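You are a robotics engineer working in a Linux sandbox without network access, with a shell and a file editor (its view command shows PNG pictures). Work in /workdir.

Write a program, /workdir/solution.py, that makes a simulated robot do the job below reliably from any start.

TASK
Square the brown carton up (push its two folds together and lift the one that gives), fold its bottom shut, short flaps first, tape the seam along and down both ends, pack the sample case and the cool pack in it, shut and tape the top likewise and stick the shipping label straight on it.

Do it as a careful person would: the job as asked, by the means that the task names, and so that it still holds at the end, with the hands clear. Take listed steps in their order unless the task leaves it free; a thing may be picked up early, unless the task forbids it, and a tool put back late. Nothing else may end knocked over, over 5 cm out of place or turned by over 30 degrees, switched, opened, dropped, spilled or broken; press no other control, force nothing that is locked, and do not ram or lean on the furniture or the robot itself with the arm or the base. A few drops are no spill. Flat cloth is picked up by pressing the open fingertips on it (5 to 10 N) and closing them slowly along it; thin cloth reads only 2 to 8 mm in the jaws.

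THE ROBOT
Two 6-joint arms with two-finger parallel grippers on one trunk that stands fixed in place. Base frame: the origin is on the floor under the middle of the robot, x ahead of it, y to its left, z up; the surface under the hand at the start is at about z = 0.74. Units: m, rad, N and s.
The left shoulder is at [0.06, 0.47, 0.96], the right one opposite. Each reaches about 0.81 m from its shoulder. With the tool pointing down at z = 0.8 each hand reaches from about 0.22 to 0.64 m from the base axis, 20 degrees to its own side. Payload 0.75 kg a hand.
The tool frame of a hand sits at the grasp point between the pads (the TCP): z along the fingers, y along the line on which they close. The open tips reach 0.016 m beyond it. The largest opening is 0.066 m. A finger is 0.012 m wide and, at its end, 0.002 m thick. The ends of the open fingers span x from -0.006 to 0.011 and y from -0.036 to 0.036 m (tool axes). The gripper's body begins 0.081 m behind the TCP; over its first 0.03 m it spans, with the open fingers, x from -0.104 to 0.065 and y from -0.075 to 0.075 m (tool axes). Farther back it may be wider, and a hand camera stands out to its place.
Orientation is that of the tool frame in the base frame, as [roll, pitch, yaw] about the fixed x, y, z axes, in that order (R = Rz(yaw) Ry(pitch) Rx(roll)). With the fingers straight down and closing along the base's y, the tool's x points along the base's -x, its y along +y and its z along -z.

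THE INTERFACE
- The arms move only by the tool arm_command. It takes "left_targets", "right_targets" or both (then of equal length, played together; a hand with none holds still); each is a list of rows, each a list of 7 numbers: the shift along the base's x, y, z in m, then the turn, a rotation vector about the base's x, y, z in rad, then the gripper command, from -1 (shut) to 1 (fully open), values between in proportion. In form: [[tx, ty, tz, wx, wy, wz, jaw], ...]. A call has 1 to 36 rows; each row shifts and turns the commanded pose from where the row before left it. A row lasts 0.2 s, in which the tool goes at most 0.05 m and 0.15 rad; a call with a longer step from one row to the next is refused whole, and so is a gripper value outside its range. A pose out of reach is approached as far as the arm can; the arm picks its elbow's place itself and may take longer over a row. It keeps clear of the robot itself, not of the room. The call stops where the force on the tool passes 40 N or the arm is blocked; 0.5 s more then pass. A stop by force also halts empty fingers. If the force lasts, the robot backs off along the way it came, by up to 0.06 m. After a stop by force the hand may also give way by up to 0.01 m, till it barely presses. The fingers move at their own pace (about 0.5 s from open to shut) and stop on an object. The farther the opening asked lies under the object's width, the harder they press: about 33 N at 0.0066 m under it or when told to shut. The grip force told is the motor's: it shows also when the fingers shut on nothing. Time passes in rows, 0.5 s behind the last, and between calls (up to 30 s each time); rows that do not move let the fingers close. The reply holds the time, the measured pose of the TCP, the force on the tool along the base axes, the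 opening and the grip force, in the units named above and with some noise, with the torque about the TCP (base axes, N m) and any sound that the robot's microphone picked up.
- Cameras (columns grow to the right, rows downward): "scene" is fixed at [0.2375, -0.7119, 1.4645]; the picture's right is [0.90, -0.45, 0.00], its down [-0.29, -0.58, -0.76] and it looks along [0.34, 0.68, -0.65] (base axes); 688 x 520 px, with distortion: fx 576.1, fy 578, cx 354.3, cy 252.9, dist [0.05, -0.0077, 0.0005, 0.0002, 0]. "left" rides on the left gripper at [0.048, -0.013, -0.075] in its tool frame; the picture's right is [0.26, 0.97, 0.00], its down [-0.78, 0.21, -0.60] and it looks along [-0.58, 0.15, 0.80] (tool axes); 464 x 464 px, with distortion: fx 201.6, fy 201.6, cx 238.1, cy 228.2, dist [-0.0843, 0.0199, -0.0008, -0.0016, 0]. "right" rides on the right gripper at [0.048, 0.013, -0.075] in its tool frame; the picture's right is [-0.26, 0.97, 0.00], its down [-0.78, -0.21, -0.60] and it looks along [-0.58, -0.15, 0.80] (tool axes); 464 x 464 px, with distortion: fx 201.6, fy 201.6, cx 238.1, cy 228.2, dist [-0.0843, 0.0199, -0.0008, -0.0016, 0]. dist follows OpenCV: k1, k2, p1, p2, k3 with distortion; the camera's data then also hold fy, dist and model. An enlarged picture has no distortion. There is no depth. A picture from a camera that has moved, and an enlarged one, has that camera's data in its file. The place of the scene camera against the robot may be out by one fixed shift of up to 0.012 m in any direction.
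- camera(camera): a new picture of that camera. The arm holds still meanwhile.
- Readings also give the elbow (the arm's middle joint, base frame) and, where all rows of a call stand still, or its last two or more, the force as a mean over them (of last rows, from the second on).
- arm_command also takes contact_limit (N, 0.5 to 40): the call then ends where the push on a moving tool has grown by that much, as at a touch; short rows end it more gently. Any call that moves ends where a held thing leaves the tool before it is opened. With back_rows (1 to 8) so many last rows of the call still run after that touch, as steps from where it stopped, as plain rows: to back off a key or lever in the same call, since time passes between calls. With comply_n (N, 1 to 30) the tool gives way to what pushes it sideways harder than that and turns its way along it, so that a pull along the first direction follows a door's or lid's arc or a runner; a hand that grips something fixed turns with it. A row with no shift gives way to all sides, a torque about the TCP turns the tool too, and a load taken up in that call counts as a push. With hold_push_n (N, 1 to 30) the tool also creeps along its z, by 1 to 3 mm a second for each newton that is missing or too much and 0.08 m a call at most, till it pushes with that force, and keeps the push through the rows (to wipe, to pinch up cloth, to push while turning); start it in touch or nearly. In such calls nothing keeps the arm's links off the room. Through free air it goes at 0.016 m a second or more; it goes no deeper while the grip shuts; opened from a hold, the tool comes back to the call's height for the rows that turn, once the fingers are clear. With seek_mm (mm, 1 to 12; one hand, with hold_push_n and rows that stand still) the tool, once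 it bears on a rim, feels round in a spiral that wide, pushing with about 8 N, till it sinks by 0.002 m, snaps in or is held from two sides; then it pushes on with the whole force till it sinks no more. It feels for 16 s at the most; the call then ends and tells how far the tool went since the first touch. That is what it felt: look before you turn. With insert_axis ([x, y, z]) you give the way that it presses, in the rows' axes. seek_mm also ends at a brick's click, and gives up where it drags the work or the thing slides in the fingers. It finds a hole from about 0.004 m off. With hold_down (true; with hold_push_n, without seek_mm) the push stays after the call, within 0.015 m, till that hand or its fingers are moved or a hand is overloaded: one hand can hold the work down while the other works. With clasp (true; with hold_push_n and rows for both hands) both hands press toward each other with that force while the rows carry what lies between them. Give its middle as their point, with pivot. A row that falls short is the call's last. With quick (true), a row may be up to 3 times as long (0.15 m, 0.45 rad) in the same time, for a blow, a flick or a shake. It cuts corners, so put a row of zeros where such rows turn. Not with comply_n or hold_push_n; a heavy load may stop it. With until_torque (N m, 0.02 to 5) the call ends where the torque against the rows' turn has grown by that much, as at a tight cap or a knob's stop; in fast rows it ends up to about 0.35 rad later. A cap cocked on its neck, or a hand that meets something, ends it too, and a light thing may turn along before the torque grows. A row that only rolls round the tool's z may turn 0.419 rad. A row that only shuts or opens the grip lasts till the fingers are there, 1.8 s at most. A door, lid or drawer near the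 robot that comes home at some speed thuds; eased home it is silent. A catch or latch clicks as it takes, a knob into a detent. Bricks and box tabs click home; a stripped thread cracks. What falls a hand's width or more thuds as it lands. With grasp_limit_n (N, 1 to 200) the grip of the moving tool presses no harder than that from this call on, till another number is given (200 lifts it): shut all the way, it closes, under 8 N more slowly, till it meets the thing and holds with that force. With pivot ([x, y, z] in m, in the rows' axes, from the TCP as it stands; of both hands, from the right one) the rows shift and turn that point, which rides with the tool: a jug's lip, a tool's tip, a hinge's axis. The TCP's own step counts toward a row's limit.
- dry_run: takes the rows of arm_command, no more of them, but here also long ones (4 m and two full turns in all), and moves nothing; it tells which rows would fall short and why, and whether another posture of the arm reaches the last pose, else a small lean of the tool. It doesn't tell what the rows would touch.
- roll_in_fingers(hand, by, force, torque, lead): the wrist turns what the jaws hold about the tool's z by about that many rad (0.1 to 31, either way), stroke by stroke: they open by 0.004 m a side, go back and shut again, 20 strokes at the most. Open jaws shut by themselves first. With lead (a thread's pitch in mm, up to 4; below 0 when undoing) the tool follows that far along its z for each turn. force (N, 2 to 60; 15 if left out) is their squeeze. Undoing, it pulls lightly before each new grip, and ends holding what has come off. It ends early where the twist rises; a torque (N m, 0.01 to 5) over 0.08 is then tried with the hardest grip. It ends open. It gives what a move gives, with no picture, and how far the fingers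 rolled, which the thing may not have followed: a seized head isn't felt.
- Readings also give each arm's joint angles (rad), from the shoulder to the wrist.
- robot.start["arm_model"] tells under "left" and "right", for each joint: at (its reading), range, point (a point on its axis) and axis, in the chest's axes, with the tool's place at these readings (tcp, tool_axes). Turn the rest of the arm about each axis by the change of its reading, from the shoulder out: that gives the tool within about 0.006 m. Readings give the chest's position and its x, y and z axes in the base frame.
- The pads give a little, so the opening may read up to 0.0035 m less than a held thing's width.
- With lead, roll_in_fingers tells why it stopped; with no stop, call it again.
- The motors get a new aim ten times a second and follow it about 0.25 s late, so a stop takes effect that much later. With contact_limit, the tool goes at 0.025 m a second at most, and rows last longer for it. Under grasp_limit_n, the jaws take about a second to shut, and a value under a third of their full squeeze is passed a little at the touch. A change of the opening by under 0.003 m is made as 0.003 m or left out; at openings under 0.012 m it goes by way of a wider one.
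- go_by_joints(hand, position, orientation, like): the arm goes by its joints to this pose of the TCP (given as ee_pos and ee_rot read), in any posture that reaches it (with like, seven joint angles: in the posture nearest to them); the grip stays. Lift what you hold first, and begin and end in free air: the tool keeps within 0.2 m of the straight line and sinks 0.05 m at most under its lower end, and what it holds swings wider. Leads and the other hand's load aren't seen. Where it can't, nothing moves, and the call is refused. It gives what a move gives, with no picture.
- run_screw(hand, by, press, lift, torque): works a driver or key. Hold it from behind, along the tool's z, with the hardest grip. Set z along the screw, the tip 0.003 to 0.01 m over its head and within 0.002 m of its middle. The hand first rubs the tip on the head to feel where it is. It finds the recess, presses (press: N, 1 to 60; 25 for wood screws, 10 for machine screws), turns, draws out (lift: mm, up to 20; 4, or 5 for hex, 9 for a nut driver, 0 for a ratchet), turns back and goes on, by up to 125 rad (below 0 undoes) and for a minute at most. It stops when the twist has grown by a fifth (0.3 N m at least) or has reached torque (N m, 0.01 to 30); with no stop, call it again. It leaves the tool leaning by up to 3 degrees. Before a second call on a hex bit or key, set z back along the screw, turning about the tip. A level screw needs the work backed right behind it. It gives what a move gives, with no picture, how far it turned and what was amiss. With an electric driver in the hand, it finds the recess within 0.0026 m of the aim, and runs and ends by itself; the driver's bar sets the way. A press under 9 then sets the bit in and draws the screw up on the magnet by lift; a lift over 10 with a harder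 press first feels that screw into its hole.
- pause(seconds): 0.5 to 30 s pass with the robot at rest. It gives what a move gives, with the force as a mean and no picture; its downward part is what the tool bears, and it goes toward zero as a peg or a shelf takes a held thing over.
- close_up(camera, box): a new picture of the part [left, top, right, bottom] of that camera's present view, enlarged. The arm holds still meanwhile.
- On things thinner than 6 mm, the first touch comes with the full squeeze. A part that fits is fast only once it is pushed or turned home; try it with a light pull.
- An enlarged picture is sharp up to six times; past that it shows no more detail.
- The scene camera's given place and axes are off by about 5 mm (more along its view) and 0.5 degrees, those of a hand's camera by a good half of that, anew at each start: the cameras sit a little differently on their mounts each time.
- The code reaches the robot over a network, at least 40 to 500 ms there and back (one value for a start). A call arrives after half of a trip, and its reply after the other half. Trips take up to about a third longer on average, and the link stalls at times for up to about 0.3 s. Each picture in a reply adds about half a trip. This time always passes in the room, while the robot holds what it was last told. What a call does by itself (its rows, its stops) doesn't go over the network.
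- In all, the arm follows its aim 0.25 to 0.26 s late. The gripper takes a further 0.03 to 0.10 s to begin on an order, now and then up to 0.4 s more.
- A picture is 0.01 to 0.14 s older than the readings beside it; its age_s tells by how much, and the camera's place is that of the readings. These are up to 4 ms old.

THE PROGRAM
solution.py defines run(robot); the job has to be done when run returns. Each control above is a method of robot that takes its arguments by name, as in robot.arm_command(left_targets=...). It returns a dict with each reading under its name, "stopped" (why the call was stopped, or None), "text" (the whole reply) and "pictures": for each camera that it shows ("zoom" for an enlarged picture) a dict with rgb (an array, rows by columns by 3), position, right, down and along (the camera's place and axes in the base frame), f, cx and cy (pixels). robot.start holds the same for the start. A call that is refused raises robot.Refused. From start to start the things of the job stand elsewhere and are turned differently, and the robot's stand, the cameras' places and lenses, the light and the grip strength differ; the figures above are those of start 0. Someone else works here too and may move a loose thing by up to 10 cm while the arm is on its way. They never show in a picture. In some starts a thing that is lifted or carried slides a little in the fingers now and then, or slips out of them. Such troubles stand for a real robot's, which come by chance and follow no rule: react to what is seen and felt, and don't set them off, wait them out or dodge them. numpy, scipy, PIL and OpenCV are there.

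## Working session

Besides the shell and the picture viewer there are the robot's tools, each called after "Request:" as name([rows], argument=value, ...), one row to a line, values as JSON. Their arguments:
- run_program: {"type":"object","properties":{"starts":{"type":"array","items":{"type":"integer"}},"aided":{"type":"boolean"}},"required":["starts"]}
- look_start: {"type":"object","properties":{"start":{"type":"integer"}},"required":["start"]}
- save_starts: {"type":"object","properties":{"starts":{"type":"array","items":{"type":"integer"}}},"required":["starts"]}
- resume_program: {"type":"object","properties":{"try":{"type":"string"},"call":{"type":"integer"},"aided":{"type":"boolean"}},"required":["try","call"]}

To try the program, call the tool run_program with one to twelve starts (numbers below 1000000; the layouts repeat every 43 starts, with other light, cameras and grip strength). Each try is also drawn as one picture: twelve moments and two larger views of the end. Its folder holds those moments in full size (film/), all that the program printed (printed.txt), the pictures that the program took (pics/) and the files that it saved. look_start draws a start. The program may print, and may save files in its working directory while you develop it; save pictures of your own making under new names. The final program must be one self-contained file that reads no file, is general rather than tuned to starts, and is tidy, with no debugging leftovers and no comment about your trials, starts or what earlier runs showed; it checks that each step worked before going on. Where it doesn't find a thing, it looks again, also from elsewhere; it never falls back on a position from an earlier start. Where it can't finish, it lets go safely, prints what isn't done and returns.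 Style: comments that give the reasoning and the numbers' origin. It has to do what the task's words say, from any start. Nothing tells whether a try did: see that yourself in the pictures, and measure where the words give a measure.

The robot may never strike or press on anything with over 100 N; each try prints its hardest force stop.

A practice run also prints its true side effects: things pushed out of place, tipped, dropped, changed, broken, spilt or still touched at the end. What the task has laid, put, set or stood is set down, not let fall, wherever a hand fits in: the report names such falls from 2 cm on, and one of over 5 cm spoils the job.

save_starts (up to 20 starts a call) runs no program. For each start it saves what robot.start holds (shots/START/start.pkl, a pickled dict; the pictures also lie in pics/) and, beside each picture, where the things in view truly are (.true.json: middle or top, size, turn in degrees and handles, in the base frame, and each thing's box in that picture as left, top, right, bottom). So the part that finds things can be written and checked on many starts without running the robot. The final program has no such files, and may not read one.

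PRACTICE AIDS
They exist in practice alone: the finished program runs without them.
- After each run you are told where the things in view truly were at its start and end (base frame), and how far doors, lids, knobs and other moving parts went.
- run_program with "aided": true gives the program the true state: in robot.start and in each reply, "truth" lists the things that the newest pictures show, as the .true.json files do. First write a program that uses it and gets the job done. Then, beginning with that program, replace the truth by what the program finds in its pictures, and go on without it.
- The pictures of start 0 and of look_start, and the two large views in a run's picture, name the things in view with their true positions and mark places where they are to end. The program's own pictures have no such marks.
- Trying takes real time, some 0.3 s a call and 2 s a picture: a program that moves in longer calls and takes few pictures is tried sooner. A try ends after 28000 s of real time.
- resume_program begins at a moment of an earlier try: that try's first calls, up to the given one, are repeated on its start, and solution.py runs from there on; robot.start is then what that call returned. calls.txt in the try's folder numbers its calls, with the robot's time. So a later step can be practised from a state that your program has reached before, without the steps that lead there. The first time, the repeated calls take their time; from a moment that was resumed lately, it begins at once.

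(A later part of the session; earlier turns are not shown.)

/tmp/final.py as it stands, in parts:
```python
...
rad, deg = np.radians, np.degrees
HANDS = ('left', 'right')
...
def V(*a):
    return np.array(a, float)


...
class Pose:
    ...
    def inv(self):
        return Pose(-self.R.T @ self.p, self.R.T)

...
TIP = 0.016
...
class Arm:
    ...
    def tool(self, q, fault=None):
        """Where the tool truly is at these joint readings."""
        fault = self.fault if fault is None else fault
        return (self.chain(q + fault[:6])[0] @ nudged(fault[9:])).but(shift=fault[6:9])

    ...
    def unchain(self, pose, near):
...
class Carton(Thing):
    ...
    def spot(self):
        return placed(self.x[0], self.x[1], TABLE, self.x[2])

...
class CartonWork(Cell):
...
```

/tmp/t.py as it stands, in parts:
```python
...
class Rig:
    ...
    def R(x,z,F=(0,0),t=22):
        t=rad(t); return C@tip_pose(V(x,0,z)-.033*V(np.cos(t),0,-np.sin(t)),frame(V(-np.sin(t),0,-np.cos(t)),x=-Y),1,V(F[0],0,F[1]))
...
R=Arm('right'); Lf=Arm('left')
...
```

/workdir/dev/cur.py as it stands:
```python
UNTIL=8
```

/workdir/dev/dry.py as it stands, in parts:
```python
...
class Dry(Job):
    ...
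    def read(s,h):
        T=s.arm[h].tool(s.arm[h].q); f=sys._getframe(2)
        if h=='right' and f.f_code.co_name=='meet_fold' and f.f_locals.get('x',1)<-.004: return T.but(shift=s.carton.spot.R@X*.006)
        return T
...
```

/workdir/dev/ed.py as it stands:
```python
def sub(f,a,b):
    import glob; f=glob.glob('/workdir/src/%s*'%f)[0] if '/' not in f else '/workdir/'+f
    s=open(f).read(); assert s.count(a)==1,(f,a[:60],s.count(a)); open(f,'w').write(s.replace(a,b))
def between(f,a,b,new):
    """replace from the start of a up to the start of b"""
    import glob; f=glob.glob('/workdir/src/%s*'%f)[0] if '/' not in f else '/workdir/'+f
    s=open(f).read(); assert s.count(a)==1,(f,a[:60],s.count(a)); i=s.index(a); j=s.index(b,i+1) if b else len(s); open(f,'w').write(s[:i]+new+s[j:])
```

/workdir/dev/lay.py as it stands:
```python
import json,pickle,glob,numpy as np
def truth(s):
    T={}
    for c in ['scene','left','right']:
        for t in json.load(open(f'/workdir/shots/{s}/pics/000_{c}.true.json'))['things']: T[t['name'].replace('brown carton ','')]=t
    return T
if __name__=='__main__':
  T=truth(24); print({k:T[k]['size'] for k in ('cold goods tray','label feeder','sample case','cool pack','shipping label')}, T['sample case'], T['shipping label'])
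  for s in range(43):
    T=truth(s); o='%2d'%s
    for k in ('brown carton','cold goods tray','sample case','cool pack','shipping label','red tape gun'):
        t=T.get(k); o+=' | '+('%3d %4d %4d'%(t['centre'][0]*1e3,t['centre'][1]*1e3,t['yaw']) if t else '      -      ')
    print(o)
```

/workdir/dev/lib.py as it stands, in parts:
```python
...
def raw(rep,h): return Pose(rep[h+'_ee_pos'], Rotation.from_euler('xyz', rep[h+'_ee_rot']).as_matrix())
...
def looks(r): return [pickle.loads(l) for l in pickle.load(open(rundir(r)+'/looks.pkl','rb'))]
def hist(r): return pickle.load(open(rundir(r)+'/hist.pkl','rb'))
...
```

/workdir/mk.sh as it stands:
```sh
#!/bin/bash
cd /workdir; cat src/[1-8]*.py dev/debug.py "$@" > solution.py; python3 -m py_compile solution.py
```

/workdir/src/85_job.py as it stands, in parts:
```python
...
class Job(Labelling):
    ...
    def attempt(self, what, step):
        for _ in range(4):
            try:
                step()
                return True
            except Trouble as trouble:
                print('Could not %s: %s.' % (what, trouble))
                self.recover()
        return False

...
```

```bash
cd /workdir; sed -n 1,212p src/50_carton.py; ls runs/109_start3087/pics | grep png | awk -F_ '$1>=50 && $1<=170' | tr '\n' ' '
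```

```text
# ---------------------------------------------------------------- opening, turning and shifting the carton

# Where the carton is closed and taped, its seam pointing at the robot: farther off the gun does not reach the far
# wall, nearer by it has no room between the near wall and the trunk.
BENCH = placed(0.385, -0.135, TABLE, rad(-2))
# There, but turned so that each hand can come straight at one of its ends.
ASKEW = placed(0.375, -0.13, TABLE, rad(-75))
# The crease about which the right wall rises, in the axes of the flat carton.
HINGE = V(0.1, 0, 0.004)
# Where the flat carton is pressed on to drag it: in its middle, and 3 cm inside its right end.
FLAT_MIDDLE, FLAT_END = WIDTH / 2, 0.22
# How the carton is opened: its corner angle, the left hand's push, the right one's toward it and along the wall (N).
OPENING = ((2, 6, 8, 0), (10, 13, 15, 0), (22, 11, 13, 0), (40, 4, 5, 2), (48, 2, 2, 4), (80, 2, 2, 4), (92, 3, 2, 7))


def left_stop(roll, x, z, corner, force=0):
    """The shut left fingers as a stop at the left fold, in the axes of the flat carton. They lean out of the way
    of the wall as that rises, and push a little downward so as not to ride over the fold."""
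    tilt = np.interp(corner, (40, 80, 92), (20, 40, 50))
    return tip_at(V(x, 0, z), rx(rad(roll)) @ lean(tilt, 0, -1), SHUT, force * V(1, 0, -0.2))


def claw_at(x, z, push=ZERO):
    """The outer finger of the open right hand at the right fold. It leans, as the fold opens only under an edge."""
    R = lean(22, 180) @ rz(-SQUARE)
    return tip_at(V(x, 0, z) - 0.033 * R[:, 1] * np.sign(R[0, 1]), R, OPEN, push)


def lifting(hinge, corner, slide=0, squeeze=0, down=0, beyond=0):
    """The claw on the arc of the right fold: it pushes toward the left fold, and along the wall to stay hooked in."""
    wall = V(np.cos(rad(corner)), 0, np.sin(rad(corner)))
    x, _, z = hinge + slide * X + (WIDTH + beyond) * wall
    return claw_at(x, z, -squeeze * unit(LENGTH * X + WIDTH * wall) - down * wall)


def squaring_ways(slide, corner):
    """The ways that each hand may take if the carton slides this far to make room for the left one."""
    stops = ((-0.12, 0.09, corner), (-0.118, 0.002, corner), (slide - 0.115, 0.016, 92), (slide - 0.13, 0.05, 90), (slide - 0.17, 0.12, 86))
    outside = lifting(HINGE + 0.02 * X, corner)
    return dict(left={roll: [left_stop(roll, *stop) for stop in stops] for roll in (0, -16, 16)},
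                right={0: [outside.but(shift=0.08 * Z), outside.but(shift=-0.007 * Z), lifting(HINGE, max(corner, 40)),
                           lifting(HINGE, 92, slide), lifting(HINGE, 134, slide)]})


def turning_path(start, end, corners, lift):
    """Poses from one stance to another; in between, the corners keep so far off the table, and clear of the trunk."""
    between = [start.toward(end, f) for f in np.linspace(0, 1, 7)]
    return [start] + [pose.but(shift=V(max(0, TRUNK_FRONT - x), 0, TABLE + lift - z))
                      for pose in between for x, _, z in [(pose @ corners).min(0)]] + [end]


class CartonWork(Cell):

    def take_stock(self):
        """After a mishap, see from several sides which state the carton is in."""
        carton, views, fits = self.carton, [self.view(name) for name in CAMERAS], []
        for h in HANDS:
            if not self.arm[h].held:
                views += filter(None, [self.view_from_elsewhere(h, carton.pose.p, 0.35)])
                self.rest(h)
        for state in carton.variants():
            carton.state = state
            fits.append((self.measure(carton, views), carton.state))
        # A later variant has more freedom, so it has to fit clearly better.
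        best = max(share for share, _ in fits)
        carton.state = next(state for share, state in fits if share >= best - 0.03)
        if best:
            carton.former = []

    def clearance(self, spots):
        """How far the carton would be from the other things at these spots; what is lower than 15 mm does not count."""
        outline = np.vstack([corners for _, corners in self.carton.shape(self.carton.x)])
        low, high = [f(self.carton.spot.inv() @ outline, 0) for f in (np.min, np.max)]
        rim = V(*[(x, y, 0.015) for x in np.linspace(low[0], high[0], 7) for y in np.linspace(low[1], high[1], 7)])
        return self.gaps([(spot @ rim, np.zeros(len(rim))) for spot in spots], [self.carton]).min()

    def squaring_room(self, spot):
        """The margin that the hands have for squaring the carton at a spot, and the slide that gives it."""
        if self.gaps([(spot @ V((-0.118, 0, 0.015), (-0.13, 0, 0.015)), np.zeros(2))], [self.carton])[0] < 0.005:
            return -1, 0        # the left fingertips would not get down to the table
        return max(((min(max(self.rate(h, [spot @ pose for pose in way], [self.carton])[0] for way in ways.values())
                         for h, ways in squaring_ways(slide, deg(self.carton.x[3])).items()), slide) for slide in (0.08, 0.11, 0.04, 0)),
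                   key=lambda t: min(t[0], 0.12))

    def lay_out(self):
        """Turn and drag the flat carton to where both hands have room to work on it, unless it lies there."""
        for _ in range(5):
            here = self.carton.spot
            best = (self.squaring_room(here)[0] + 0.04, here, here)
            turns = [placed(*here.p, yaw) for yaw in rad((-95, -85, -75)) if abs(yaw - here.yaw) > rad(7)]
            turns = [turned for turned in turns if any(self.rate('right', [here @ pose for pose in way], [self.carton])[0] > 0
                                                       for way in self.dragging_ways(turned, FLAT_END).values())]
            routes = [(turned, placed(x, here.p[1] + dy, TABLE, turned.yaw)) for turned in [here] + turns
                      for x in np.arange(max(0.33, self.edge + 0.05), 0.44, 0.02) for dy in np.arange(-0.06, 0.07, 0.02)]
            for turned, spot in sorted(routes, key=lambda route: 3 * apart(here, route[0]) + apart(*route)):
                if best[0] < 0.13 and self.clearance(dense([here, turned, spot])[1:]) > min(0.005, self.clearance([here]) - 0.002):
                    best = max(best, (self.squaring_room(spot)[0] - 0.02 * (turned is not here), turned, spot), key=lambda t: t[0])
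            _, turned, spot = best
            if spot is here:
                return
            self.drag(*((spot, FLAT_MIDDLE) if turned is here else (turned, FLAT_END)))

    def dragging_ways(self, spot, x):
        """The ways, in the carton's axes, on which the right hand may press it flat at x and take it to a spot."""
        here, corner = self.carton.spot, self.carton.x[3]
        risen = WIDTH * V(np.cos(corner) - 1, 0, np.sin(corner))
        bearing = deg(np.arctan2(*(here @ (x * X) - self.arm['right'].shoulder)[1::-1]) - here.yaw)
        presses = [tip_at(V(x, y, 0.012), lean(tilt, bearing, -1), OPEN) for y in (0, -0.04) for tilt in (10, 25, 35)]
        return dict(enumerate([press.but(shift=risen + 0.085 * Z), press, here.inv() @ spot @ press] for press in presses))

    def drag(self, spot, x):
        """The fingertips grip card better than the table does, so it follows them: straight if they press on its
        middle, and round its middle if they press on its end."""
        carton, ways = self.carton, self.dragging_ways(spot, x)
        above, press, _ = ways[self.approach(carton, lambda: carton.spot, right=ways)['right']]
        self.settle(dict(right=carton.spot @ above.but(shift=-0.06 * Z)))
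        self.confirm(carton)
        self.settle(dict(right=carton.spot @ press.but(shift=0.015 * Z)))
        press = press.but(shift=self.feel(dict(right=carton.spot @ press))['right'] * Z)
        self.bear(dict(right=[carton.spot.toward(spot, f) @ press.but(push=-12 * Z) for f in (0, 0.15, 0.4, 0.7, 1, 1)]), 7, jam=0.04)
        self.move(dict(right=[spot @ press, spot @ above]))
        carton.put(spot)
        carton.expect(corner=(min(deg(carton.x[3]), 40), deg(carton.x[3]) / 3))
        self.find(carton)

    def square(self):
        """Push the two folds together and lift the right one, then fold it well over so that it springs back square."""
        carton = self.carton
        if carton.x[3] > rad(80):
            return
        if carton.x[3] < rad(12) or self.squaring_room(carton.spot)[0] < 0:
            self.lay_out()
        room, slide = self.squaring_room(carton.spot)
        if room < TIGHT:
            raise Trouble('there is no room to square the carton')
        roll = self.approach(carton, lambda: carton.spot, **squaring_ways(slide, deg(carton.x[3])))['left']
        spot, start, stop_at = carton.spot, max(2, deg(carton.x[3])), partial(left_stop, roll)
        outside = lifting(HINGE + 0.02 * X, start)

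        def go(step, **ways):
            self.move({h: [spot @ pose for pose in way] for h, way in ways.items()}, step=step)

        def off(h, pose):
            return spot.inv() @ (self.read(h) @ (TIP * Z)) - pose @ (TIP * Z)

        def tips():
            return off('left', stop_at(0, 0, start)), off('right', claw_at(0, 0))

        def meet_fold(height):
            """Nudge the carton against the left hand. More than a touch would bend the arm off the fold's height."""
            self.settle(dict(left=spot @ stop_at(-0.118, low, start), right=spot @ outside.but(shift=(height + 0.005) * Z)), step=0.008)
            rise = 0
            for x in (0.015, 0.008, 0.002, -0.002, -0.005, -0.008, -0.011, -0.014, -0.017):
                pose = lifting(HINGE + V(x, 0, height), start)
                go(0.005, right=[pose.but(shift=rise * Z)])
                lag = off('right', pose)
                rise -= 0.7 * lag[2]
                if x < 0 and lag[0] - tips()[0][0] - 0.118 > 0.0045:
                    return True
            return False

        def open_to(corners):
            ways = dict(left=[], right=[])
            for corner in corners:
                push, squeeze, down = [np.interp(max(corner, 2 * start - 4), *np.transpose(OPENING)[[0, k]]) for k in (1, 2, 3)]
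                moved = slide * np.interp(corner, (max(40, start), 84), (0, 1))
                ways['left'].append(stop_at(x + moved, low + np.interp(corner, (40, 48, 80, 92), (0, 0.006, 0.01, 0.014)), corner, push))
                ways['right'].append(lifting(hinge, corner, moved, squeeze, down))
            go(0.005 if corners[-1] < 30 else 0.01, **ways)

        # The folds are only 7 mm thick, so the hands feel for the table.
        self.settle(dict(left=spot @ stop_at(-0.118, 0.02, start), right=spot @ outside.but(shift=0.012 * Z)))
        self.confirm(carton)
        felt = self.feel(dict(left=spot @ stop_at(-0.118, 0, start), **dict(right=spot @ claw_at(0.265, 0)) if start < 6 else {}))
        low, height = felt['left'] + 0.0005, felt.get('right', 0) + 0.0005
        if max(abs(low), abs(height)) > 0.008:
            raise Trouble('the fingers did not come down on the table beside the carton')
        # Met above its hinge while the left one is met below, the right fold is the one that gives.
        for _ in range(5):
            go(0.008, left=[stop_at(-0.118, low + 0.008, start)], right=[outside.but(shift=(height + 0.012) * Z)])
            self.trim(*HANDS)
            if not meet_fold(height):
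                height -= 0.003
                continue
            left, right = tips()
            x, hinge = left[0], V(right[0] - WIDTH * np.cos(rad(start)), 0, HINGE[2] + height)
            open_to([start, min(start + 8, 86), min(start + 20, 90)])
            # The folds come 6 mm closer as it opens, and more if it stood open; far more means that a tip has slid over.
            closer = norm(left - right) - norm(np.subtract(*tips()))
            if closer > 0.018 + 0.03 * np.sin(rad(start)):
                raise Trouble('a fingertip has slid over its fold')
            if closer > 0.0035:
                break
            open_to([start])
            height += 0.002
        else:
            raise Trouble('neither fold gives')
        open_to([corner for corner in (40, 48, 56, 64, 72, 80, 86, 92) if corner > min(start + 20, 90)])
        # Once the left hand is gone, only the claw's weight on the upright wall keeps the carton from sliding away.
        hinge = hinge + off('right', lifting(hinge, 92, slide))[2] * Z
        go(0.005, right=[lifting(hinge, 94, slide, 2, 9)])
        go(0.015, left=squaring_ways(slide, start)['left'][roll][-2:] + [stop_at(slide - 0.22, 0.24, 60)],
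           right=[lifting(hinge, corner, slide, 1, 8) for corner in (98, 103)])
        go(0.01, right=[lifting(hinge, corner, slide, 1, 5) for corner in (110, 118, 126, 134)])
        self.pause(8)       # the creases set with time
        go(0.01, right=[lifting(hinge, corner, slide, beyond=beyond) for corner, beyond in (
            (126, 0.002), (116, 0.003), (106, 0.004), (96, 0.006), (86, 0.012), (76, 0.03), (72, 0.08))])
        carton.put(spot.but(shift=spot.R @ X * (slide - 0.007)))
        carton.expect(corner=(90, 20))
        if not self.look(carton) or abs(carton.x[3] - SQUARE) > rad(10):
            raise Trouble('the carton has not opened up square')

050_left.png 051_right.png 055_scene.png 056_left.png 057_right.png 061_scene.png 062_left.png 063_right.png 083_scene.png 089_scene.png 090_left.png 091_right.png 093_left.png 097_right.png 101_scene.png 102_left.png 103_right.png 106_scene.png 107_left.png 108_right.png 122_scene.png 123_left.png 124_right.png 128_scene.png 129_left.png 130_right.png 134_scene.png 135_left.png 136_right.png 156_scene.png 162_scene.png 163_left.png 164_right.png 166_left.png 170_right.png 
```

```bash
cd /workdir; cat > /tmp/a.py <<'EOF'
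exec(open('/workdir/dev/lib.py').read())
r='109_start3087'; H=hist(r); L=looks(r)
for a,b_ in ((54,70),(119,136),(161,186)):
    l=[l for l in L if l['n']==a][0]; O=l['optics']; spot=l['thing'].spot; print('--')
    for m,name,k,rep in H:
        if a<m<=b_ and name=='arm_command':
            o='%d r%d'%(m,len(k.get('left_targets',k.get('right_targets'))))
            for h in HANDS:
                arm=O.eye[h].arm; q=np.delete(rep[h+'_joint angles'],2); q=arm.unchain(raw(rep,h),q); T=arm.tool(q)
                p=spot.inv()@(T@(TIP*Z))
                if h=='right': p=spot.inv()@(T@V(0,.033*np.sign((spot.R.T@T.R)[0,1]),TIP))
                o+=' | %s %s F%s'%(h[0],(p*1e3).round(1),np.round(spot.R.T@rep[h+'_contact_force']).astype(int))
            print(o)
EOF
python3 /tmp/a.py
```

```text
--
55 r4 | l [-119.7    1.     4.9] F[-1  0  3] | r [265.1   0.9   8.7] F[0 0 2]
56 r1 | l [-119.6    1.1    4.9] F[-3  0  7] | r [265.2   0.8   6.2] F[ 0 -1  2]
57 r1 | l [-119.5    1.1    4.8] F[-8 -3 10] | r [265.4   0.8   3.3] F[ 1 -1  2]
58 r1 | l [-119.5    1.1    4.8] F[-8 -3  9] | r [265.3   0.7   1.3] F[1 0 4]
59 r1 | l [-119.5    1.2    4.8] F[-7 -1  8] | r [265.6   0.8   1. ] F[ 1 -4 10]
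60 r4 | l [-120.4    0.3   11.6] F[ 7  4 -4] | r [264.5  -1.9  23.2] F[ 0  0 -3]
61 r1 | l [-116.2    1.3    7. ] F[-7 -4  1] | r [265.1   2.7  18. ] F[ 0 -2  2]
62 r1 | l [-117.3   -0.7    5. ] F[-6 -2  2] | r [265.    0.2  16.2] F[-1 -3  2]
63 r2 | l [-117.3   -0.6    5. ] F[-5 -3  2] | r [260.5   0.1  11.1] F[ 0 -1  2]
64 r2 | l [-117.2   -0.6    5. ] F[-6 -3  4] | r [253.5   0.8  10.9] F[1 1 1]
65 r2 | l [-117.2   -0.6    5. ] F[-5 -3  3] | r [248.4   1.3  10.4] F[1 2 0]
66 r1 | l [-117.2   -0.6    5. ] F[-5 -3  3] | r [244.7   0.1  10. ] F[ 0  2 -1]
67 r1 | l [-117.3   -0.6    5. ] F[-4 -4  3] | r [241.4  -0.1  10.3] F[ 0  4 -2]
68 r1 | l [-117.3   -0.5    5. ] F[-5 -2  3] | r [238.9   0.9  12.1] F[ 1  5 -3]
69 r1 | l [-117.2   -0.4    5. ] F[-4 -2  3] | r [238.8   2.   12. ] F[ 2  1 -2]
70 r15 | l [-99.  -23.9   9.9] F[-7 -3  1] | r [196.4  -1.8  60.8] F[ 1  0 -3]
--
120 r4 | l [-116.9    0.6   10.7] F[1 1 2] | r [265.   -0.2   6.8] F[-1  1  2]
121 r1 | l [-118.2   -0.     6.4] F[-2  0  2] | r [265.2  -0.2   3.7] F[0 0 3]
122 r1 | l [-118.1   -0.3    4.7] F[-4 -1  4] | r [265.1  -0.2   1. ] F[1 1 2]
123 r1 | l [-118.1   -0.2    4.7] F[-8 -2  8] | r [265.3  -0.2   0.6] F[0 0 6]
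124 r4 | l [-119.9   -2.    13.9] F[ 3  1 -4] | r [264.9  -4.   21.2] F[-1 -1 -3]
125 r2 | l [-113.9    1.6    9.6] F[-4 -2  2] | r [264.7   3.   18.8] F[-1 -4  2]
126 r1 | l [-116.5   -0.4    6.2] F[-2  0  1] | r [265.    2.1  16.4] F[ 0 -1  1]
127 r1 | l [-117.7   -0.9    4.4] F[3 0 5] | r [264.9   0.3  15.7] F[1 0 0]
128 r2 | l [-117.7   -0.9    4.4] F[3 0 5] | r [259.9  -0.1  11.5] F[-1  1  2]
129 r2 | l [-117.7   -0.9    4.4] F[3 0 5] | r [252.7  -0.6  10.4] F[0 2 1]
130 r2 | l [-117.7   -0.9    4.4] F[3 1 4] | r [246.6  -1.5   9.6] F[ 1  4 -2]
131 r1 | l [-117.7   -0.9    4.4] F[3 1 4] | r [243.8  -1.8  10.4] F[ 1  2 -4]
132 r1 | l [-117.7   -0.9    4.4] F[4 0 5] | r [240.2  -0.8  11.5] F[ 1  4 -3]
133 r1 | l [-117.9   -0.7    4.4] F[0 1 6] | r [237.8  -0.8  12.4] F[ 1  5 -3]
134 r1 | l [-117.9   -0.7    4.4] F[2 0 6] | r [237.3  -0.7  12.3] F[1 2 1]
135 r1 | l [-118.3   -0.5    4.3] F[0 0 7] | r [236.9   0.6  12. ] F[3 1 4]
136 r15 | l [-108.2  -19.6    5.4] F[-2 -1  2] | r [195.9  -2.5  61.1] F[ 0  1 -4]
--
162 r4 | l [-119.4   -0.7    5.1] F[-2  0  2] | r [262.   -4.3   4.4] F[ 0 -1  2]
163 r1 | l [-119.1   -0.6    4.6] F[-3 -1  6] | r [262.3  -4.1   1.2] F[ 0 -2  3]
164 r1 | l [-119.    -0.2    4.7] F[-7 -2  9] | r [262.4  -3.9   0.4] F[ 1 -4  9]
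165 r1 | l [-119.    -0.1    4.6] F[-5 -1  9] | r [262.7  -4.    0.2] F[ 1 -6 13]
166 r4 | l [-119.7   -1.    11. ] F[ 6  3 -4] | r [262.   -4.2  19.6] F[ 0  0 -5]
167 r1 | l [-115.6    1.     7.9] F[-6 -1  2] | r [265.8   4.9  18.7] F[ 0 -3  2]
168 r1 | l [-114.5    1.     6.7] F[2 0 2] | r [264.5  -2.1  14. ] F[0 1 2]
169 r1 | l [-117.4   -0.1    4.8] F[5 1 6] | r [265.5   2.4  16.4] F[ 0 -3  1]
170 r2 | l [-117.7   -0.2    4.8] F[4 2 5] | r [259.5   3.6  12.5] F[0 1 3]
171 r2 | l [-117.8   -0.2    4.8] F[5 2 4] | r [253.    0.3   9.6] F[1 1 2]
172 r2 | l [-117.9   -0.2    4.8] F[6 1 4] | r [247.5   0.1   9.4] F[2 2 0]
173 r1 | l [-117.9   -0.2    4.7] F[4 1 4] | r [243.3  -0.7   9.4] F[ 2  5 -3]
174 r1 | l [-118.    -0.2    4.7] F[5 1 5] | r [240.1  -0.1  10.9] F[ 1  2 -4]
175 r1 | l [-118.4   -0.2    4.6] F[5 1 6] | r [237.9  -0.1  11. ] F[ 1  2 -3]
176 r1 | l [-118.7   -0.2    4.6] F[2 0 6] | r [237.4  -0.3  11.1] F[ 2  4 -2]
177 r1 | l [-118.9   -0.3    4.6] F[2 1 8] | r [236.9   0.3  11. ] F[ 3  3 -3]
178 r15 | l [-120.2   -0.3    4.7] F[-5  1  9] | r [229.7   5.2  62.3] F[15  0 -1]
179 r11 | l [-121.1   -0.4    4.6] F[-2  2  6] | r [233.8   0.8  11.7] F[ 9 -2  4]
180 r4 | l [-120.9   -1.9   10.7] F[ 7  2 -2] | r [265.    2.   25.3] F[ 0  0 -3]
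181 r1 | l [-117.7    1.1    7.8] F[-7 -2  5] | r [264.4  -0.1  17.2] F[0 1 1]
182 r1 | l [-116.3    1.7    7.7] F[-5 -1  6] | r [264.   -0.2  16.8] F[-1  2  2]
183 r1 | l [-116.1    1.8    7.4] F[ 1  2 12] | r [264.   -0.5  16.7] F[0 1 2]
184 r2 | l [-116.1    1.8    7.4] F[ 2  1 12] | r [259.2  -1.   12.3] F[1 1 2]
185 r2 | l [-116.1    1.8    7.4] F[ 1  1 13] | r [252.   -1.2  12.4] F[1 2 0]
186 r2 | l [-116.2    1.7    7.4] F[ 2  1 13] | r [246.4  -2.   11.4] F[ 2  5 -4]
```

```bash
cd /workdir; python3 - <<'EOF'
exec(open('/workdir/dev/ed.py').read())
sub('50','''class CartonWork(Cell):

''','''class CartonWork(Cell):
    claw_height = 0.0005        # how much higher than planned the claw first meets the right fold

''')
sub('50',"felt.get('right', 0) + 0.0005","felt.get('right', 0) + self.claw_height")
sub('50','''            if closer > 0.018 + 0.03 * np.sin(rad(start)):
''','''            if closer > 0.018 + 0.03 * np.sin(rad(start)):
                self.claw_height -= 0.001
''')
sub('85',"for _ in range(4):","for _ in range(5):")
EOF
echo "VERBOSE=(1,5,13,14,17)" > dev/cur.py; ./mk.sh dev/cur.py
```

```text
(no output)
```

Request:
run_program(starts=[3097,3099,3100,3103,3104,3111,3117,3125,3126,3130,3131,3132], aided=true)

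```text
start 3097: the program ran to its end; ended at 1163 s after 788 calls; force stops 0; side effects: none; picture: runs/110_start3097/film.png
truly, at the start (base frame, m): brown carton middle [0.385, -0.147, 0.742], turned -78.0 degrees; sample case middle [0.446, 0.139, 0.771], turned -103.0 degrees; brown carton inside top [0.342, -0.156, 0.816], turned -78.0 degrees; cool pack middle [0.345, 0.163, 0.761], turned -103.0 degrees; shipping label middle [0.586, 0.09, 0.815], turned -79.0 degrees; cold goods tray middle [0.395, 0.151, 0.748], turned -103.0 degrees; brown carton left bottom flap middle [0.297, -0.133, 0.748], turned to 0.0 degrees (shut 90.0, open 0.0); brown carton front bottom flap middle [0.3, -0.165, 0.742], turned to 0.0 degrees (shut 90.0, open 0.0); brown carton left wall middle [0.379, -0.115, 0.748], turned to 2.0 degrees (shut 90.0, open 0.0); brown carton left top flap middle [0.46, -0.097, 0.748], turned to 0.0 degrees (shut 90.0, open 0.0); label feeder middle [0.612, 0.095, 0.777], turned -79.0 degrees; brown carton back bottom flap middle [0.33, -0.307, 0.751], turned to 0.0 degrees (shut 90.0, open 0.0); brown carton front top flap middle [0.471, -0.128, 0.742], turned to 0.0 degrees (shut 90.0, open 0.0); brown carton back wall middle [0.416, -0.288, 0.751], turned to 178.0 degrees (shut 90.0, open 0.0); brown carton back top flap middle [0.502, -0.27, 0.751], turned to 0.0 degrees (shut 90.0, open 0.0)
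truly, at the end (base frame, m): brown carton middle [0.388, -0.215, 0.792], turned 178.0 degrees; shipping label middle [0.394, -0.116, 0.845], turned -91.0 degrees; brown carton front top flap middle [0.389, -0.178, 0.843], turned to 90.2 degrees (shut 90.0, open 0.0); brown carton right top flap middle [0.319, -0.137, 0.839], turned to 90.0 degrees (shut 90.0, open 0.0); cold goods tray middle [0.395, 0.151, 0.748], turned -103.0 degrees; brown carton left top flap middle [0.459, -0.144, 0.839], turned to 90.0 degrees (shut 90.0, open 0.0); brown carton back top flap middle [0.389, -0.103, 0.843], turned to 90.3 degrees (shut 90.0, open 0.0); brown carton right wall middle [0.282, -0.136, 0.792], turned to 88.6 degrees (shut 90.0, open 0.0); red tape gun middle [0.455, -0.497, 0.769], turned 9.0 degrees; brown carton back wall middle [0.39, -0.066, 0.792], turned to 91.4 degrees (shut 90.0, open 0.0); brown carton right bottom flap middle [0.319, -0.137, 0.745], turned to 89.7 degrees (shut 90.0, open 0.0); brown carton left wall middle [0.496, -0.145, 0.792], turned to 88.6 degrees (shut 90.0, open 0.0); label feeder middle [0.612, 0.095, 0.777], turned -79.0 degrees
truly, parts that move: brown carton left bottom flap turns from 90 (shut) to 0 (open) degrees: 0 at the start, 0 to 153.1 on the way, 89.7 at the end; brown carton front bottom flap turns from 90 (shut) to 0 (open) degrees: 0 at the start, -2.1 to 90.5 on the way, 90 at the end; brown carton left wall turns from 90 (shut) to 0 (open) degrees: 2 at the start, 2 to 135 on the way, 88.6 at the end; brown carton left top flap turns from 90 (shut) to 0 (open) degrees: 0 at the start, 0 to 147.5 on the way, 90 at the end; brown carton back bottom flap turns from 90 (shut) to 0 (open) degrees: 0 at the start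, 0 to 90.6 on the way, 90.1 at the end; brown carton front top flap turns from 90 (shut) to 0 (open) degrees: 0 at the start, -67.2 to 90.7 on the way, 90.2 at the end; brown carton back wall turns from 90 (shut) to 0 (open) degrees: 178 at the start, 45 to 178 on the way, 91.4 at the end; brown carton back top flap turns from 90 (shut) to 0 (open) degrees: 0 at the start, -78.9 to 90.5 on the way, 90.3 at the end

start 3099: the program ran to its end; ended at 1315 s after 798 calls; force stops 0; side effects: none; picture: runs/110_start3099/film.png
truly, at the start (base frame, m): brown carton middle [0.416, -0.114, 0.742], turned -87.0 degrees; sample case middle [0.388, 0.117, 0.771], turned 177.0 degrees; brown carton inside top [0.371, -0.117, 0.816], turned -87.0 degrees; cool pack middle [0.394, 0.221, 0.761], turned 177.0 degrees; shipping label middle [0.615, 0.072, 0.815], turned -77.0 degrees; cold goods tray middle [0.391, 0.169, 0.748], turned 177.0 degrees; brown carton left bottom flap middle [0.33, -0.087, 0.748], turned to 0.0 degrees (shut 90.0, open 0.0); brown carton front bottom flap middle [0.328, -0.12, 0.742], turned to 0.0 degrees (shut 90.0, open 0.0); brown carton left wall middle [0.414, -0.082, 0.748], turned to 2.0 degrees (shut 90.0, open 0.0); label feeder middle [0.64, 0.078, 0.777], turned -77.0 degrees; brown carton back bottom flap middle [0.337, -0.264, 0.751], turned to 0.0 degrees (shut 90.0, open 0.0); brown carton back wall middle [0.424, -0.259, 0.751], turned to 178.0 degrees (shut 90.0, open 0.0); brown carton left top flap middle [0.497, -0.077, 0.748], turned to 0.0 degrees (shut 90.0, open 0.0); brown carton front top flap middle [0.503, -0.109, 0.742], turned to 0.0 degrees (shut 90.0, open 0.0); brown carton back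 top flap middle [0.512, -0.254, 0.751], turned to 0.0 degrees (shut 90.0, open 0.0)
truly, at the end (base frame, m): brown carton middle [0.381, -0.207, 0.792], turned 175.0 degrees; shipping label middle [0.39, -0.109, 0.845], turned -95.0 degrees; brown carton front top flap middle [0.384, -0.17, 0.843], turned to 90.1 degrees (shut 90.0, open 0.0); brown carton right top flap middle [0.314, -0.125, 0.839], turned to 89.9 degrees (shut 90.0, open 0.0); cold goods tray middle [0.391, 0.169, 0.748], turned 177.0 degrees; brown carton left top flap middle [0.453, -0.14, 0.839], turned to 89.9 degrees (shut 90.0, open 0.0); brown carton back top flap middle [0.384, -0.095, 0.843], turned to 90.3 degrees (shut 90.0, open 0.0); red tape gun middle [0.43, -0.492, 0.769], turned 18.0 degrees; brown carton right wall middle [0.277, -0.124, 0.792], turned to 87.3 degrees (shut 90.0, open 0.0); brown carton back wall middle [0.387, -0.059, 0.792], turned to 92.7 degrees (shut 90.0, open 0.0); brown carton left wall middle [0.49, -0.142, 0.792], turned to 87.3 degrees (shut 90.0, open 0.0); label feeder middle [0.64, 0.078, 0.777], turned -77.0 degrees
truly, parts that move: brown carton left bottom flap turns from 90 (shut) to 0 (open) degrees: 0 at the start, 0 to 152 on the way, 89.7 at the end; brown carton front bottom flap turns from 90 (shut) to 0 (open) degrees: 0 at the start, -2.5 to 90.4 on the way, 90 at the end; brown carton left wall turns from 90 (shut) to 0 (open) degrees: 2 at the start, 2 to 135 on the way, 87.3 at the end; brown carton back bottom flap turns from 90 (shut) to 0 (open) degrees: 0 at the start, 0 to 90.4 on the way, 90 at the end; brown carton back wall turns from 90 (shut) to 0 (open) degrees: 178 at the start, 45 to 178 on the way, 92.7 at the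 end; brown carton left top flap turns from 90 (shut) to 0 (open) degrees: 0 at the start, 0 to 146.5 on the way, 89.9 at the end; brown carton front top flap turns from 90 (shut) to 0 (open) degrees: 0 at the start, -70.5 to 90.4 on the way, 90.1 at the end; brown carton back top flap turns from 90 (shut) to 0 (open) degrees: 0 at the start, -75.6 to 90.4 on the way, 90.3 at the end

start 3100: the program ran to its end; ended at 1688 s after 1096 calls; force stops 0; side effects: tape gun on the floor; picture: runs/110_start3100/film.png
truly, at the start (base frame, m): sample case middle [0.501, 0.137, 0.771], turned -88.0 degrees; brown carton inside top [0.433, -0.147, 0.816], turned -106.0 degrees; cool pack middle [0.397, 0.132, 0.761], turned -88.0 degrees; shipping label middle [0.663, 0.128, 0.815], turned -112.0 degrees; cold goods tray middle [0.449, 0.134, 0.748], turned -88.0 degrees; brown carton left bottom flap middle [0.404, -0.104, 0.748], turned to 0.0 degrees (shut 90.0, open 0.0); brown carton front bottom flap middle [0.392, -0.135, 0.742], turned to 0.0 degrees (shut 90.0, open 0.0); brown carton back bottom flap middle [0.352, -0.274, 0.751], turned to 0.0 degrees (shut 90.0, open 0.0); brown carton left wall middle [0.485, -0.127, 0.748], turned to 2.0 degrees (shut 90.0, open 0.0); brown carton back wall middle [0.436, -0.298, 0.751], turned to 178.0 degrees (shut 90.0, open 0.0); brown carton left top flap middle [0.565, -0.15, 0.748], turned to 0.0 degrees (shut 90.0, open 0.0); brown carton front top flap middle [0.56, -0.183, 0.742], turned to 0.0 degrees (shut 90.0, open 0.0); brown carton back top flap middle [0.521, -0.322, 0.751], turned to 0.0 degrees (shut 90.0, open 0.0); label feeder middle [0.687, 0.118, 0.777], turned -112.0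 degrees
truly, at the end (base frame, m): brown carton middle [0.393, -0.213, 0.792], turned 176.0 degrees; cool pack middle [0.382, -0.102, 0.764], turned 176.0 degrees; shipping label middle [0.663, 0.128, 0.815], turned -112.0 degrees; brown carton front top flap middle [0.395, -0.187, 0.869], turned to 46.2 degrees (shut 90.0, open 0.0); brown carton right top flap middle [0.325, -0.132, 0.84], turned to 88.7 degrees (shut 90.0, open 0.0); brown carton back top flap middle [0.395, -0.094, 0.865], turned to 53.1 degrees (shut 90.0, open 0.0); brown carton left top flap middle [0.465, -0.145, 0.84], turned to 88.5 degrees (shut 90.0, open 0.0); cold goods tray middle [0.449, 0.134, 0.748], turned -88.0 degrees; brown carton right wall middle [0.288, -0.131, 0.792], turned to 87.5 degrees (shut 90.0, open 0.0); brown carton back wall middle [0.397, -0.065, 0.792], turned to 92.5 degrees (shut 90.0, open 0.0); brown carton right bottom flap middle [0.325, -0.132, 0.745], turned to 89.7 degrees (shut 90.0, open 0.0); brown carton left wall middle [0.502, -0.146, 0.792], turned to 87.5 degrees (shut 90.0, open 0.0); brown carton back bottom flap middle [0.395, -0.101, 0.742], turned to 90.0 degrees (shut 90.0, open 0.0)
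truly, parts that move: brown carton left bottom flap turns from 90 (shut) to 0 (open) degrees: 0 at the start, 0 to 152.9 on the way, 89.7 at the end; brown carton front bottom flap turns from 90 (shut) to 0 (open) degrees: 0 at the start, -2.1 to 90.4 on the way, 90 at the end; brown carton back bottom flap turns from 90 (shut) to 0 (open) degrees: 0 at the start, 0 to 90.4 on the way, 90 at the end; brown carton left wall turns from 90 (shut) to 0 (open) degrees: 2 at the start, 2 to 135 on the way, 87.5 at the end; brown carton back wall turns from 90 (shut) to 0 (open) degrees: 178 at the start, 45 to 178 on the way, 92.5 at the end; brown carton left top flap turns from 90 (shut) to 0 (open) degrees: 0 at the start, 0 to 144.8 on the way, 88.5 at the end; brown carton front top flap turns from 90 (shut) to 0 (open) degrees: 0 at the start, -66.3 to 90.4 on the way, 46.2 at the end; brown carton back top flap turns from 90 (shut) to 0 (open) degrees: 0 at the start, -80.8 to 90.4 on the way, 53.1 at the end

start 3103: the program ran to its end; ended at 1194 s after 608 calls; force stops 0; side effects: none; picture: runs/110_start3103/film.png
truly, at the start (base frame, m): brown carton middle [0.412, -0.085, 0.742], turned -106.0 degrees; sample case middle [0.405, 0.221, 0.771], turned 2.0 degrees; brown carton inside top [0.369, -0.073, 0.816], turned -106.0 degrees; cool pack middle [0.41, 0.117, 0.761], turned 2.0 degrees; shipping label middle [0.578, 0.154, 0.815], turned -62.0 degrees; brown carton back wall middle [0.372, -0.225, 0.751], turned to 178.0 degrees (shut 90.0, open 0.0); brown carton back bottom flap middle [0.288, -0.201, 0.751], turned to 0.0 degrees (shut 90.0, open 0.0); brown carton back top flap middle [0.456, -0.249, 0.751],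 turned to 0.0 degrees (shut 90.0, open 0.0); brown carton left wall middle [0.421, -0.054, 0.748], turned to 2.0 degrees (shut 90.0, open 0.0); brown carton front bottom flap middle [0.327, -0.061, 0.742], turned to 0.0 degrees (shut 90.0, open 0.0); cold goods tray middle [0.408, 0.169, 0.748], turned 2.0 degrees; brown carton front top flap middle [0.496, -0.109, 0.742], turned to 0.0 degrees (shut 90.0, open 0.0); brown carton left bottom flap middle [0.34, -0.031, 0.748], turned to 0.0 degrees (shut 90.0, open 0.0); brown carton left top flap middle [0.501, -0.077, 0.748], turned to 0.0 degrees (shut 90.0, open 0.0); label feeder middle [0.601, 0.166, 0.777], turned -62.0 degrees; red tape gun middle [0.477, -0.441, 0.769], turned 18.0 degrees
truly, at the end (base frame, m): brown carton middle [0.394, -0.204, 0.849], turned 89.0 degrees; sample case middle [0.405, 0.221, 0.771], turned 2.0 degrees; brown carton inside top [0.351, -0.129, 0.845], turned 89.0 degrees; cool pack middle [0.41, 0.117, 0.761], turned 2.0 degrees; shipping label middle [0.578, 0.154, 0.815], turned -62.0 degrees; brown carton right wall middle [0.396, -0.124, 0.955], turned to 87.4 degrees (shut 90.0, open 0.0); brown carton right bottom flap middle [0.349, -0.124, 0.918], turned to 90.3 degrees (shut 90.0, open 0.0); brown carton front bottom flap middle [0.344, -0.166, 0.847], turned to 90.3 degrees (shut 90.0, open 0.0); brown carton front top flap middle [0.482, -0.205, 0.849], turned to 0.2 degrees (shut 90.0, open 0.0); brown carton right top flap middle [0.479, -0.126, 0.955], turned to 0.0 degrees (shut 90.0, open 0.0); brown carton back wall middle [0.397, -0.055, 0.848], turned to 92.6 degrees (shut 90.0, open 0.0); cold goods tray middle [0.408, 0.169, 0.748], turned 2.0 degrees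; brown carton back bottom flap middle [0.346, -0.091, 0.85], turned to 90.3 degrees (shut 90.0, open 0.0); red tape gun middle [0.472, -0.441, 0.769], turned 20.0 degrees; brown carton back top flap middle [0.484, -0.057, 0.848], turned to 0.9 degrees (shut 90.0, open 0.0); brown carton left bottom flap middle [0.35, -0.133, 0.779], turned to 91.8 degrees (shut 90.0, open 0.0)
truly, parts that move: brown carton back wall turns from 90 (shut) to 0 (open) degrees: 178 at the start, 45 to 178 on the way, 92.6 at the end; brown carton back bottom flap turns from 90 (shut) to 0 (open) degrees: 0 at the start, 0 to 90.4 on the way, 90.3 at the end; brown carton back top flap turns from 90 (shut) to 0 (open) degrees: 0 at the start, -0.4 to 3.8 on the way, 0.9 at the end; brown carton left wall turns from 90 (shut) to 0 (open) degrees: 2 at the start, 2 to 135 on the way, 87.4 at the end; brown carton front bottom flap turns from 90 (shut) to 0 (open) degrees: 0 at the start, -2 to 90.5 on the way, 90.3 at the end; brown carton front top flap turns from 90 (shut) to 0 (open) degrees: 0 at the start, -0.6 to 1.3 on the way, 0.2 at the end; brown carton left bottom flap turns from 90 (shut) to 0 (open) degrees: 0 at the start, 0 to 153.3 on the way, 91.8 at the end; brown carton left top flap turns from 90 (shut) to 0 (open) degrees: 0 at the start, 0 to 0.6 on the way, 0.6 at the end

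start 3104: the program ran to its end; ended at 859 s after 616 calls; force stops 0; side effects: none; picture: runs/110_start3104/film.png
truly, at the start (base frame, m): sample case middle [0.52, 0.172, 0.771], turned -94.0 degrees; brown carton inside top [0.437, -0.038, 0.816], turned -115.0 degrees; cool pack middle [0.416, 0.18, 0.761], turned -94.0 degrees; shipping label middle [0.661, 0.171, 0.815], turned -76.0 degrees; brown carton back bottom flap middle [0.337, -0.151, 0.751], turned to 0.0 degrees (shut 90.0, open 0.0); brown carton back wall middle [0.416, -0.188, 0.751], turned to 178.0 degrees (shut 90.0, open 0.0); brown carton front bottom flap middle [0.398, -0.02, 0.742], turned to 0.0 degrees (shut 90.0, open 0.0); brown carton left bottom flap middle [0.416, 0.008, 0.748], turned to 0.0 degrees (shut 90.0, open 0.0); brown carton back top flap middle [0.495, -0.225, 0.751], turned to 0.0 degrees (shut 90.0, open 0.0); brown carton left wall middle [0.492, -0.027, 0.748], turned to 2.0 degrees (shut 90.0, open 0.0); cold goods tray middle [0.468, 0.176, 0.748], turned -94.0 degrees; brown carton front top flap middle [0.557, -0.094, 0.742], turned to 0.0 degrees (shut 90.0, open 0.0); brown carton left top flap middle [0.567, -0.063, 0.748], turned to 0.0 degrees (shut 90.0, open 0.0); red tape gun middle [0.494, -0.428, 0.769], turned 21.0 degrees
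truly, at the end (base frame, m): brown carton middle [0.517, -0.21, 0.792], turned 177.0 degrees; sample case middle [0.367, -0.184, 0.767], turned -91.0 degrees; brown carton inside top [0.522, -0.136, 0.748], turned 177.0 degrees; cool pack middle [0.508, -0.098, 0.764], turned -2.0 degrees; shipping label middle [0.661, 0.171, 0.815], turned -76.0 degrees; brown carton front top flap middle [0.516, -0.233, 0.872], turned to -39.0 degrees (shut 90.0, open 0.0); brown carton right top flap middle [0.412, -0.129, 0.876], turned to 0.1 degrees (shut 90.0, open 0.0); cold goods tray middle [0.468, 0.176, 0.748], turned -94.0 degrees; red tape gun middle [0.484, -0.431, 0.769], turned 23.0 degrees; brown carton back top flap middle [0.521, -0.035, 0.869], turned to -44.8 degrees (shut 90.0, open 0.0); brown carton right wall middle [0.412, -0.129, 0.792], turned to 87.5 degrees (shut 90.0, open 0.0); brown carton right bottom flap middle [0.449, -0.13, 0.746], turned to 89.9 degrees (shut 90.0, open 0.0); brown carton back wall middle [0.52, -0.061, 0.792], turned to 92.5 degrees (shut 90.0, open 0.0); brown carton front bottom flap middle [0.52, -0.173, 0.742], turned to 90.2 degrees (shut 90.0, open 0.0); brown carton left top flap middle [0.625, -0.142, 0.876], turned to 0.3 degrees (shut 90.0, open 0.0); brown carton back bottom flap middle [0.518, -0.098, 0.742], turned to 90.1 degrees (shut 90.0, open 0.0)
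truly, parts that move: brown carton back bottom flap turns from 90 (shut) to 0 (open) degrees: 0 at the start, 0 to 90.4 on the way, 90.1 at the end; brown carton back wall turns from 90 (shut) to 0 (open) degrees: 178 at the start, 45 to 178 on the way, 92.5 at the end; brown carton front bottom flap turns from 90 (shut) to 0 (open) degrees: 0 at the start, -2.1 to 90.4 on the way, 90.2 at the end; brown carton left bottom flap turns from 90 (shut) to 0 (open) degrees: 0 at the start, 0 to 152.4 on the way, 89.8 at the end; brown carton back top flap turns from 90 (shut) to 0 (open) degrees: 0 at the start, -79 to 4.2 on the way, -44.8 at the end; brown carton left wall turns from 90 (shut) to 0 (open) degrees: 2 at the start, 2 to 135 on the way, 87.5 at the end; brown carton front top flap turns from 90 (shut) to 0 (open) degrees: 0 at the start, -69.9 to 2.1 on the way, -39 at the end; brown carton left top flap turns from 90 (shut) to 0 (open) degrees: 0 at the start, 0 to 0.4 on the way, 0.3 at the end

start 3111: the program ran to its end; ended at 1115 s after 765 calls; force stops 0; side effects: none; picture: runs/110_start3111/film.png
truly, at the start (base frame, m): brown carton middle [0.417, -0.128, 0.742], turned -90.0 degrees; sample case middle [0.375, 0.153, 0.771], turned -1.0 degrees; brown carton inside top [0.372, -0.128, 0.816], turned -90.0 degrees; cool pack middle [0.373, 0.049, 0.761], turned -1.0 degrees; shipping label middle [0.586, 0.09, 0.815], turned -90.0 degrees; cold goods tray middle [0.374, 0.101, 0.748], turned -1.0 degrees; brown carton back wall middle [0.417, -0.273, 0.751], turned to 178.0 degrees (shut 90.0, open 0.0); brown carton back top flap middle [0.505, -0.273, 0.751], turned to 0.0 degrees (shut 90.0, open 0.0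); brown carton back bottom flap middle [0.329, -0.273, 0.751], turned to 0.0 degrees (shut 90.0, open 0.0); label feeder middle [0.612, 0.09, 0.777], turned -90.0 degrees; brown carton front top flap middle [0.505, -0.128, 0.742], turned to 0.0 degrees (shut 90.0, open 0.0); brown carton left wall middle [0.417, -0.095, 0.748], turned to 2.0 degrees (shut 90.0, open 0.0); brown carton front bottom flap middle [0.329, -0.128, 0.742], turned to 0.0 degrees (shut 90.0, open 0.0); brown carton left top flap middle [0.501, -0.095, 0.748], turned to 0.0 degrees (shut 90.0, open 0.0); brown carton left bottom flap middle [0.333, -0.095, 0.748], turned to 0.0 degrees (shut 90.0, open 0.0); red tape gun middle [0.457, -0.5, 0.769], turned 0.0 degrees
truly, at the end (base frame, m): brown carton middle [0.382, -0.209, 0.792], turned 176.0 degrees; shipping label middle [0.383, -0.113, 0.845], turned -95.0 degrees; brown carton front top flap middle [0.385, -0.172, 0.843], turned to 90.2 degrees (shut 90.0, open 0.0); brown carton right top flap middle [0.315, -0.128, 0.839], turned to 89.9 degrees (shut 90.0, open 0.0); cold goods tray middle [0.374, 0.101, 0.748], turned -1.0 degrees; brown carton left top flap middle [0.454, -0.141, 0.839], turned to 89.9 degrees (shut 90.0, open 0.0); brown carton back top flap middle [0.384, -0.097, 0.843], turned to 90.3 degrees (shut 90.0, open 0.0); brown carton right wall middle [0.278, -0.126, 0.792], turned to 87.3 degrees (shut 90.0, open 0.0); red tape gun middle [0.441, -0.496, 0.769], turned 4.0 degrees; brown carton back wall middle [0.387, -0.06, 0.792], turned to 92.7 degrees (shut 90.0, open 0.0); brown carton front bottom flap middle [0.385, -0.172, 0.742], turned to 90.0 degrees (shut 90.0, open 0.0); brown carton left wall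 middle [0.491, -0.142, 0.792], turned to 87.3 degrees (shut 90.0, open 0.0); label feeder middle [0.612, 0.09, 0.777], turned -90.0 degrees
truly, parts that move: brown carton back wall turns from 90 (shut) to 0 (open) degrees: 178 at the start, 45.1 to 178 on the way, 92.7 at the end; brown carton back top flap turns from 90 (shut) to 0 (open) degrees: 0 at the start, -77.3 to 90.4 on the way, 90.3 at the end; brown carton back bottom flap turns from 90 (shut) to 0 (open) degrees: 0 at the start, 0 to 90.4 on the way, 90 at the end; brown carton front top flap turns from 90 (shut) to 0 (open) degrees: 0 at the start, -67.4 to 90.4 on the way, 90.2 at the end; brown carton left wall turns from 90 (shut) to 0 (open) degrees: 2 at the start, 2 to 134.9 on the way, 87.3 at the end; brown carton front bottom flap turns from 90 (shut) to 0 (open) degrees: 0 at the start, -2 to 90.4 on the way, 90 at the end; brown carton left top flap turns from 90 (shut) to 0 (open) degrees: 0 at the start, 0 to 146.9 on the way, 89.9 at the end; brown carton left bottom flap turns from 90 (shut) to 0 (open) degrees: 0 at the start, 0 to 154.8 on the way, 89.7 at the end

start 3117: the program ran to its end; ended at 1380 s after 771 calls; force stops 0; side effects: none; picture: runs/110_start3117/film.png
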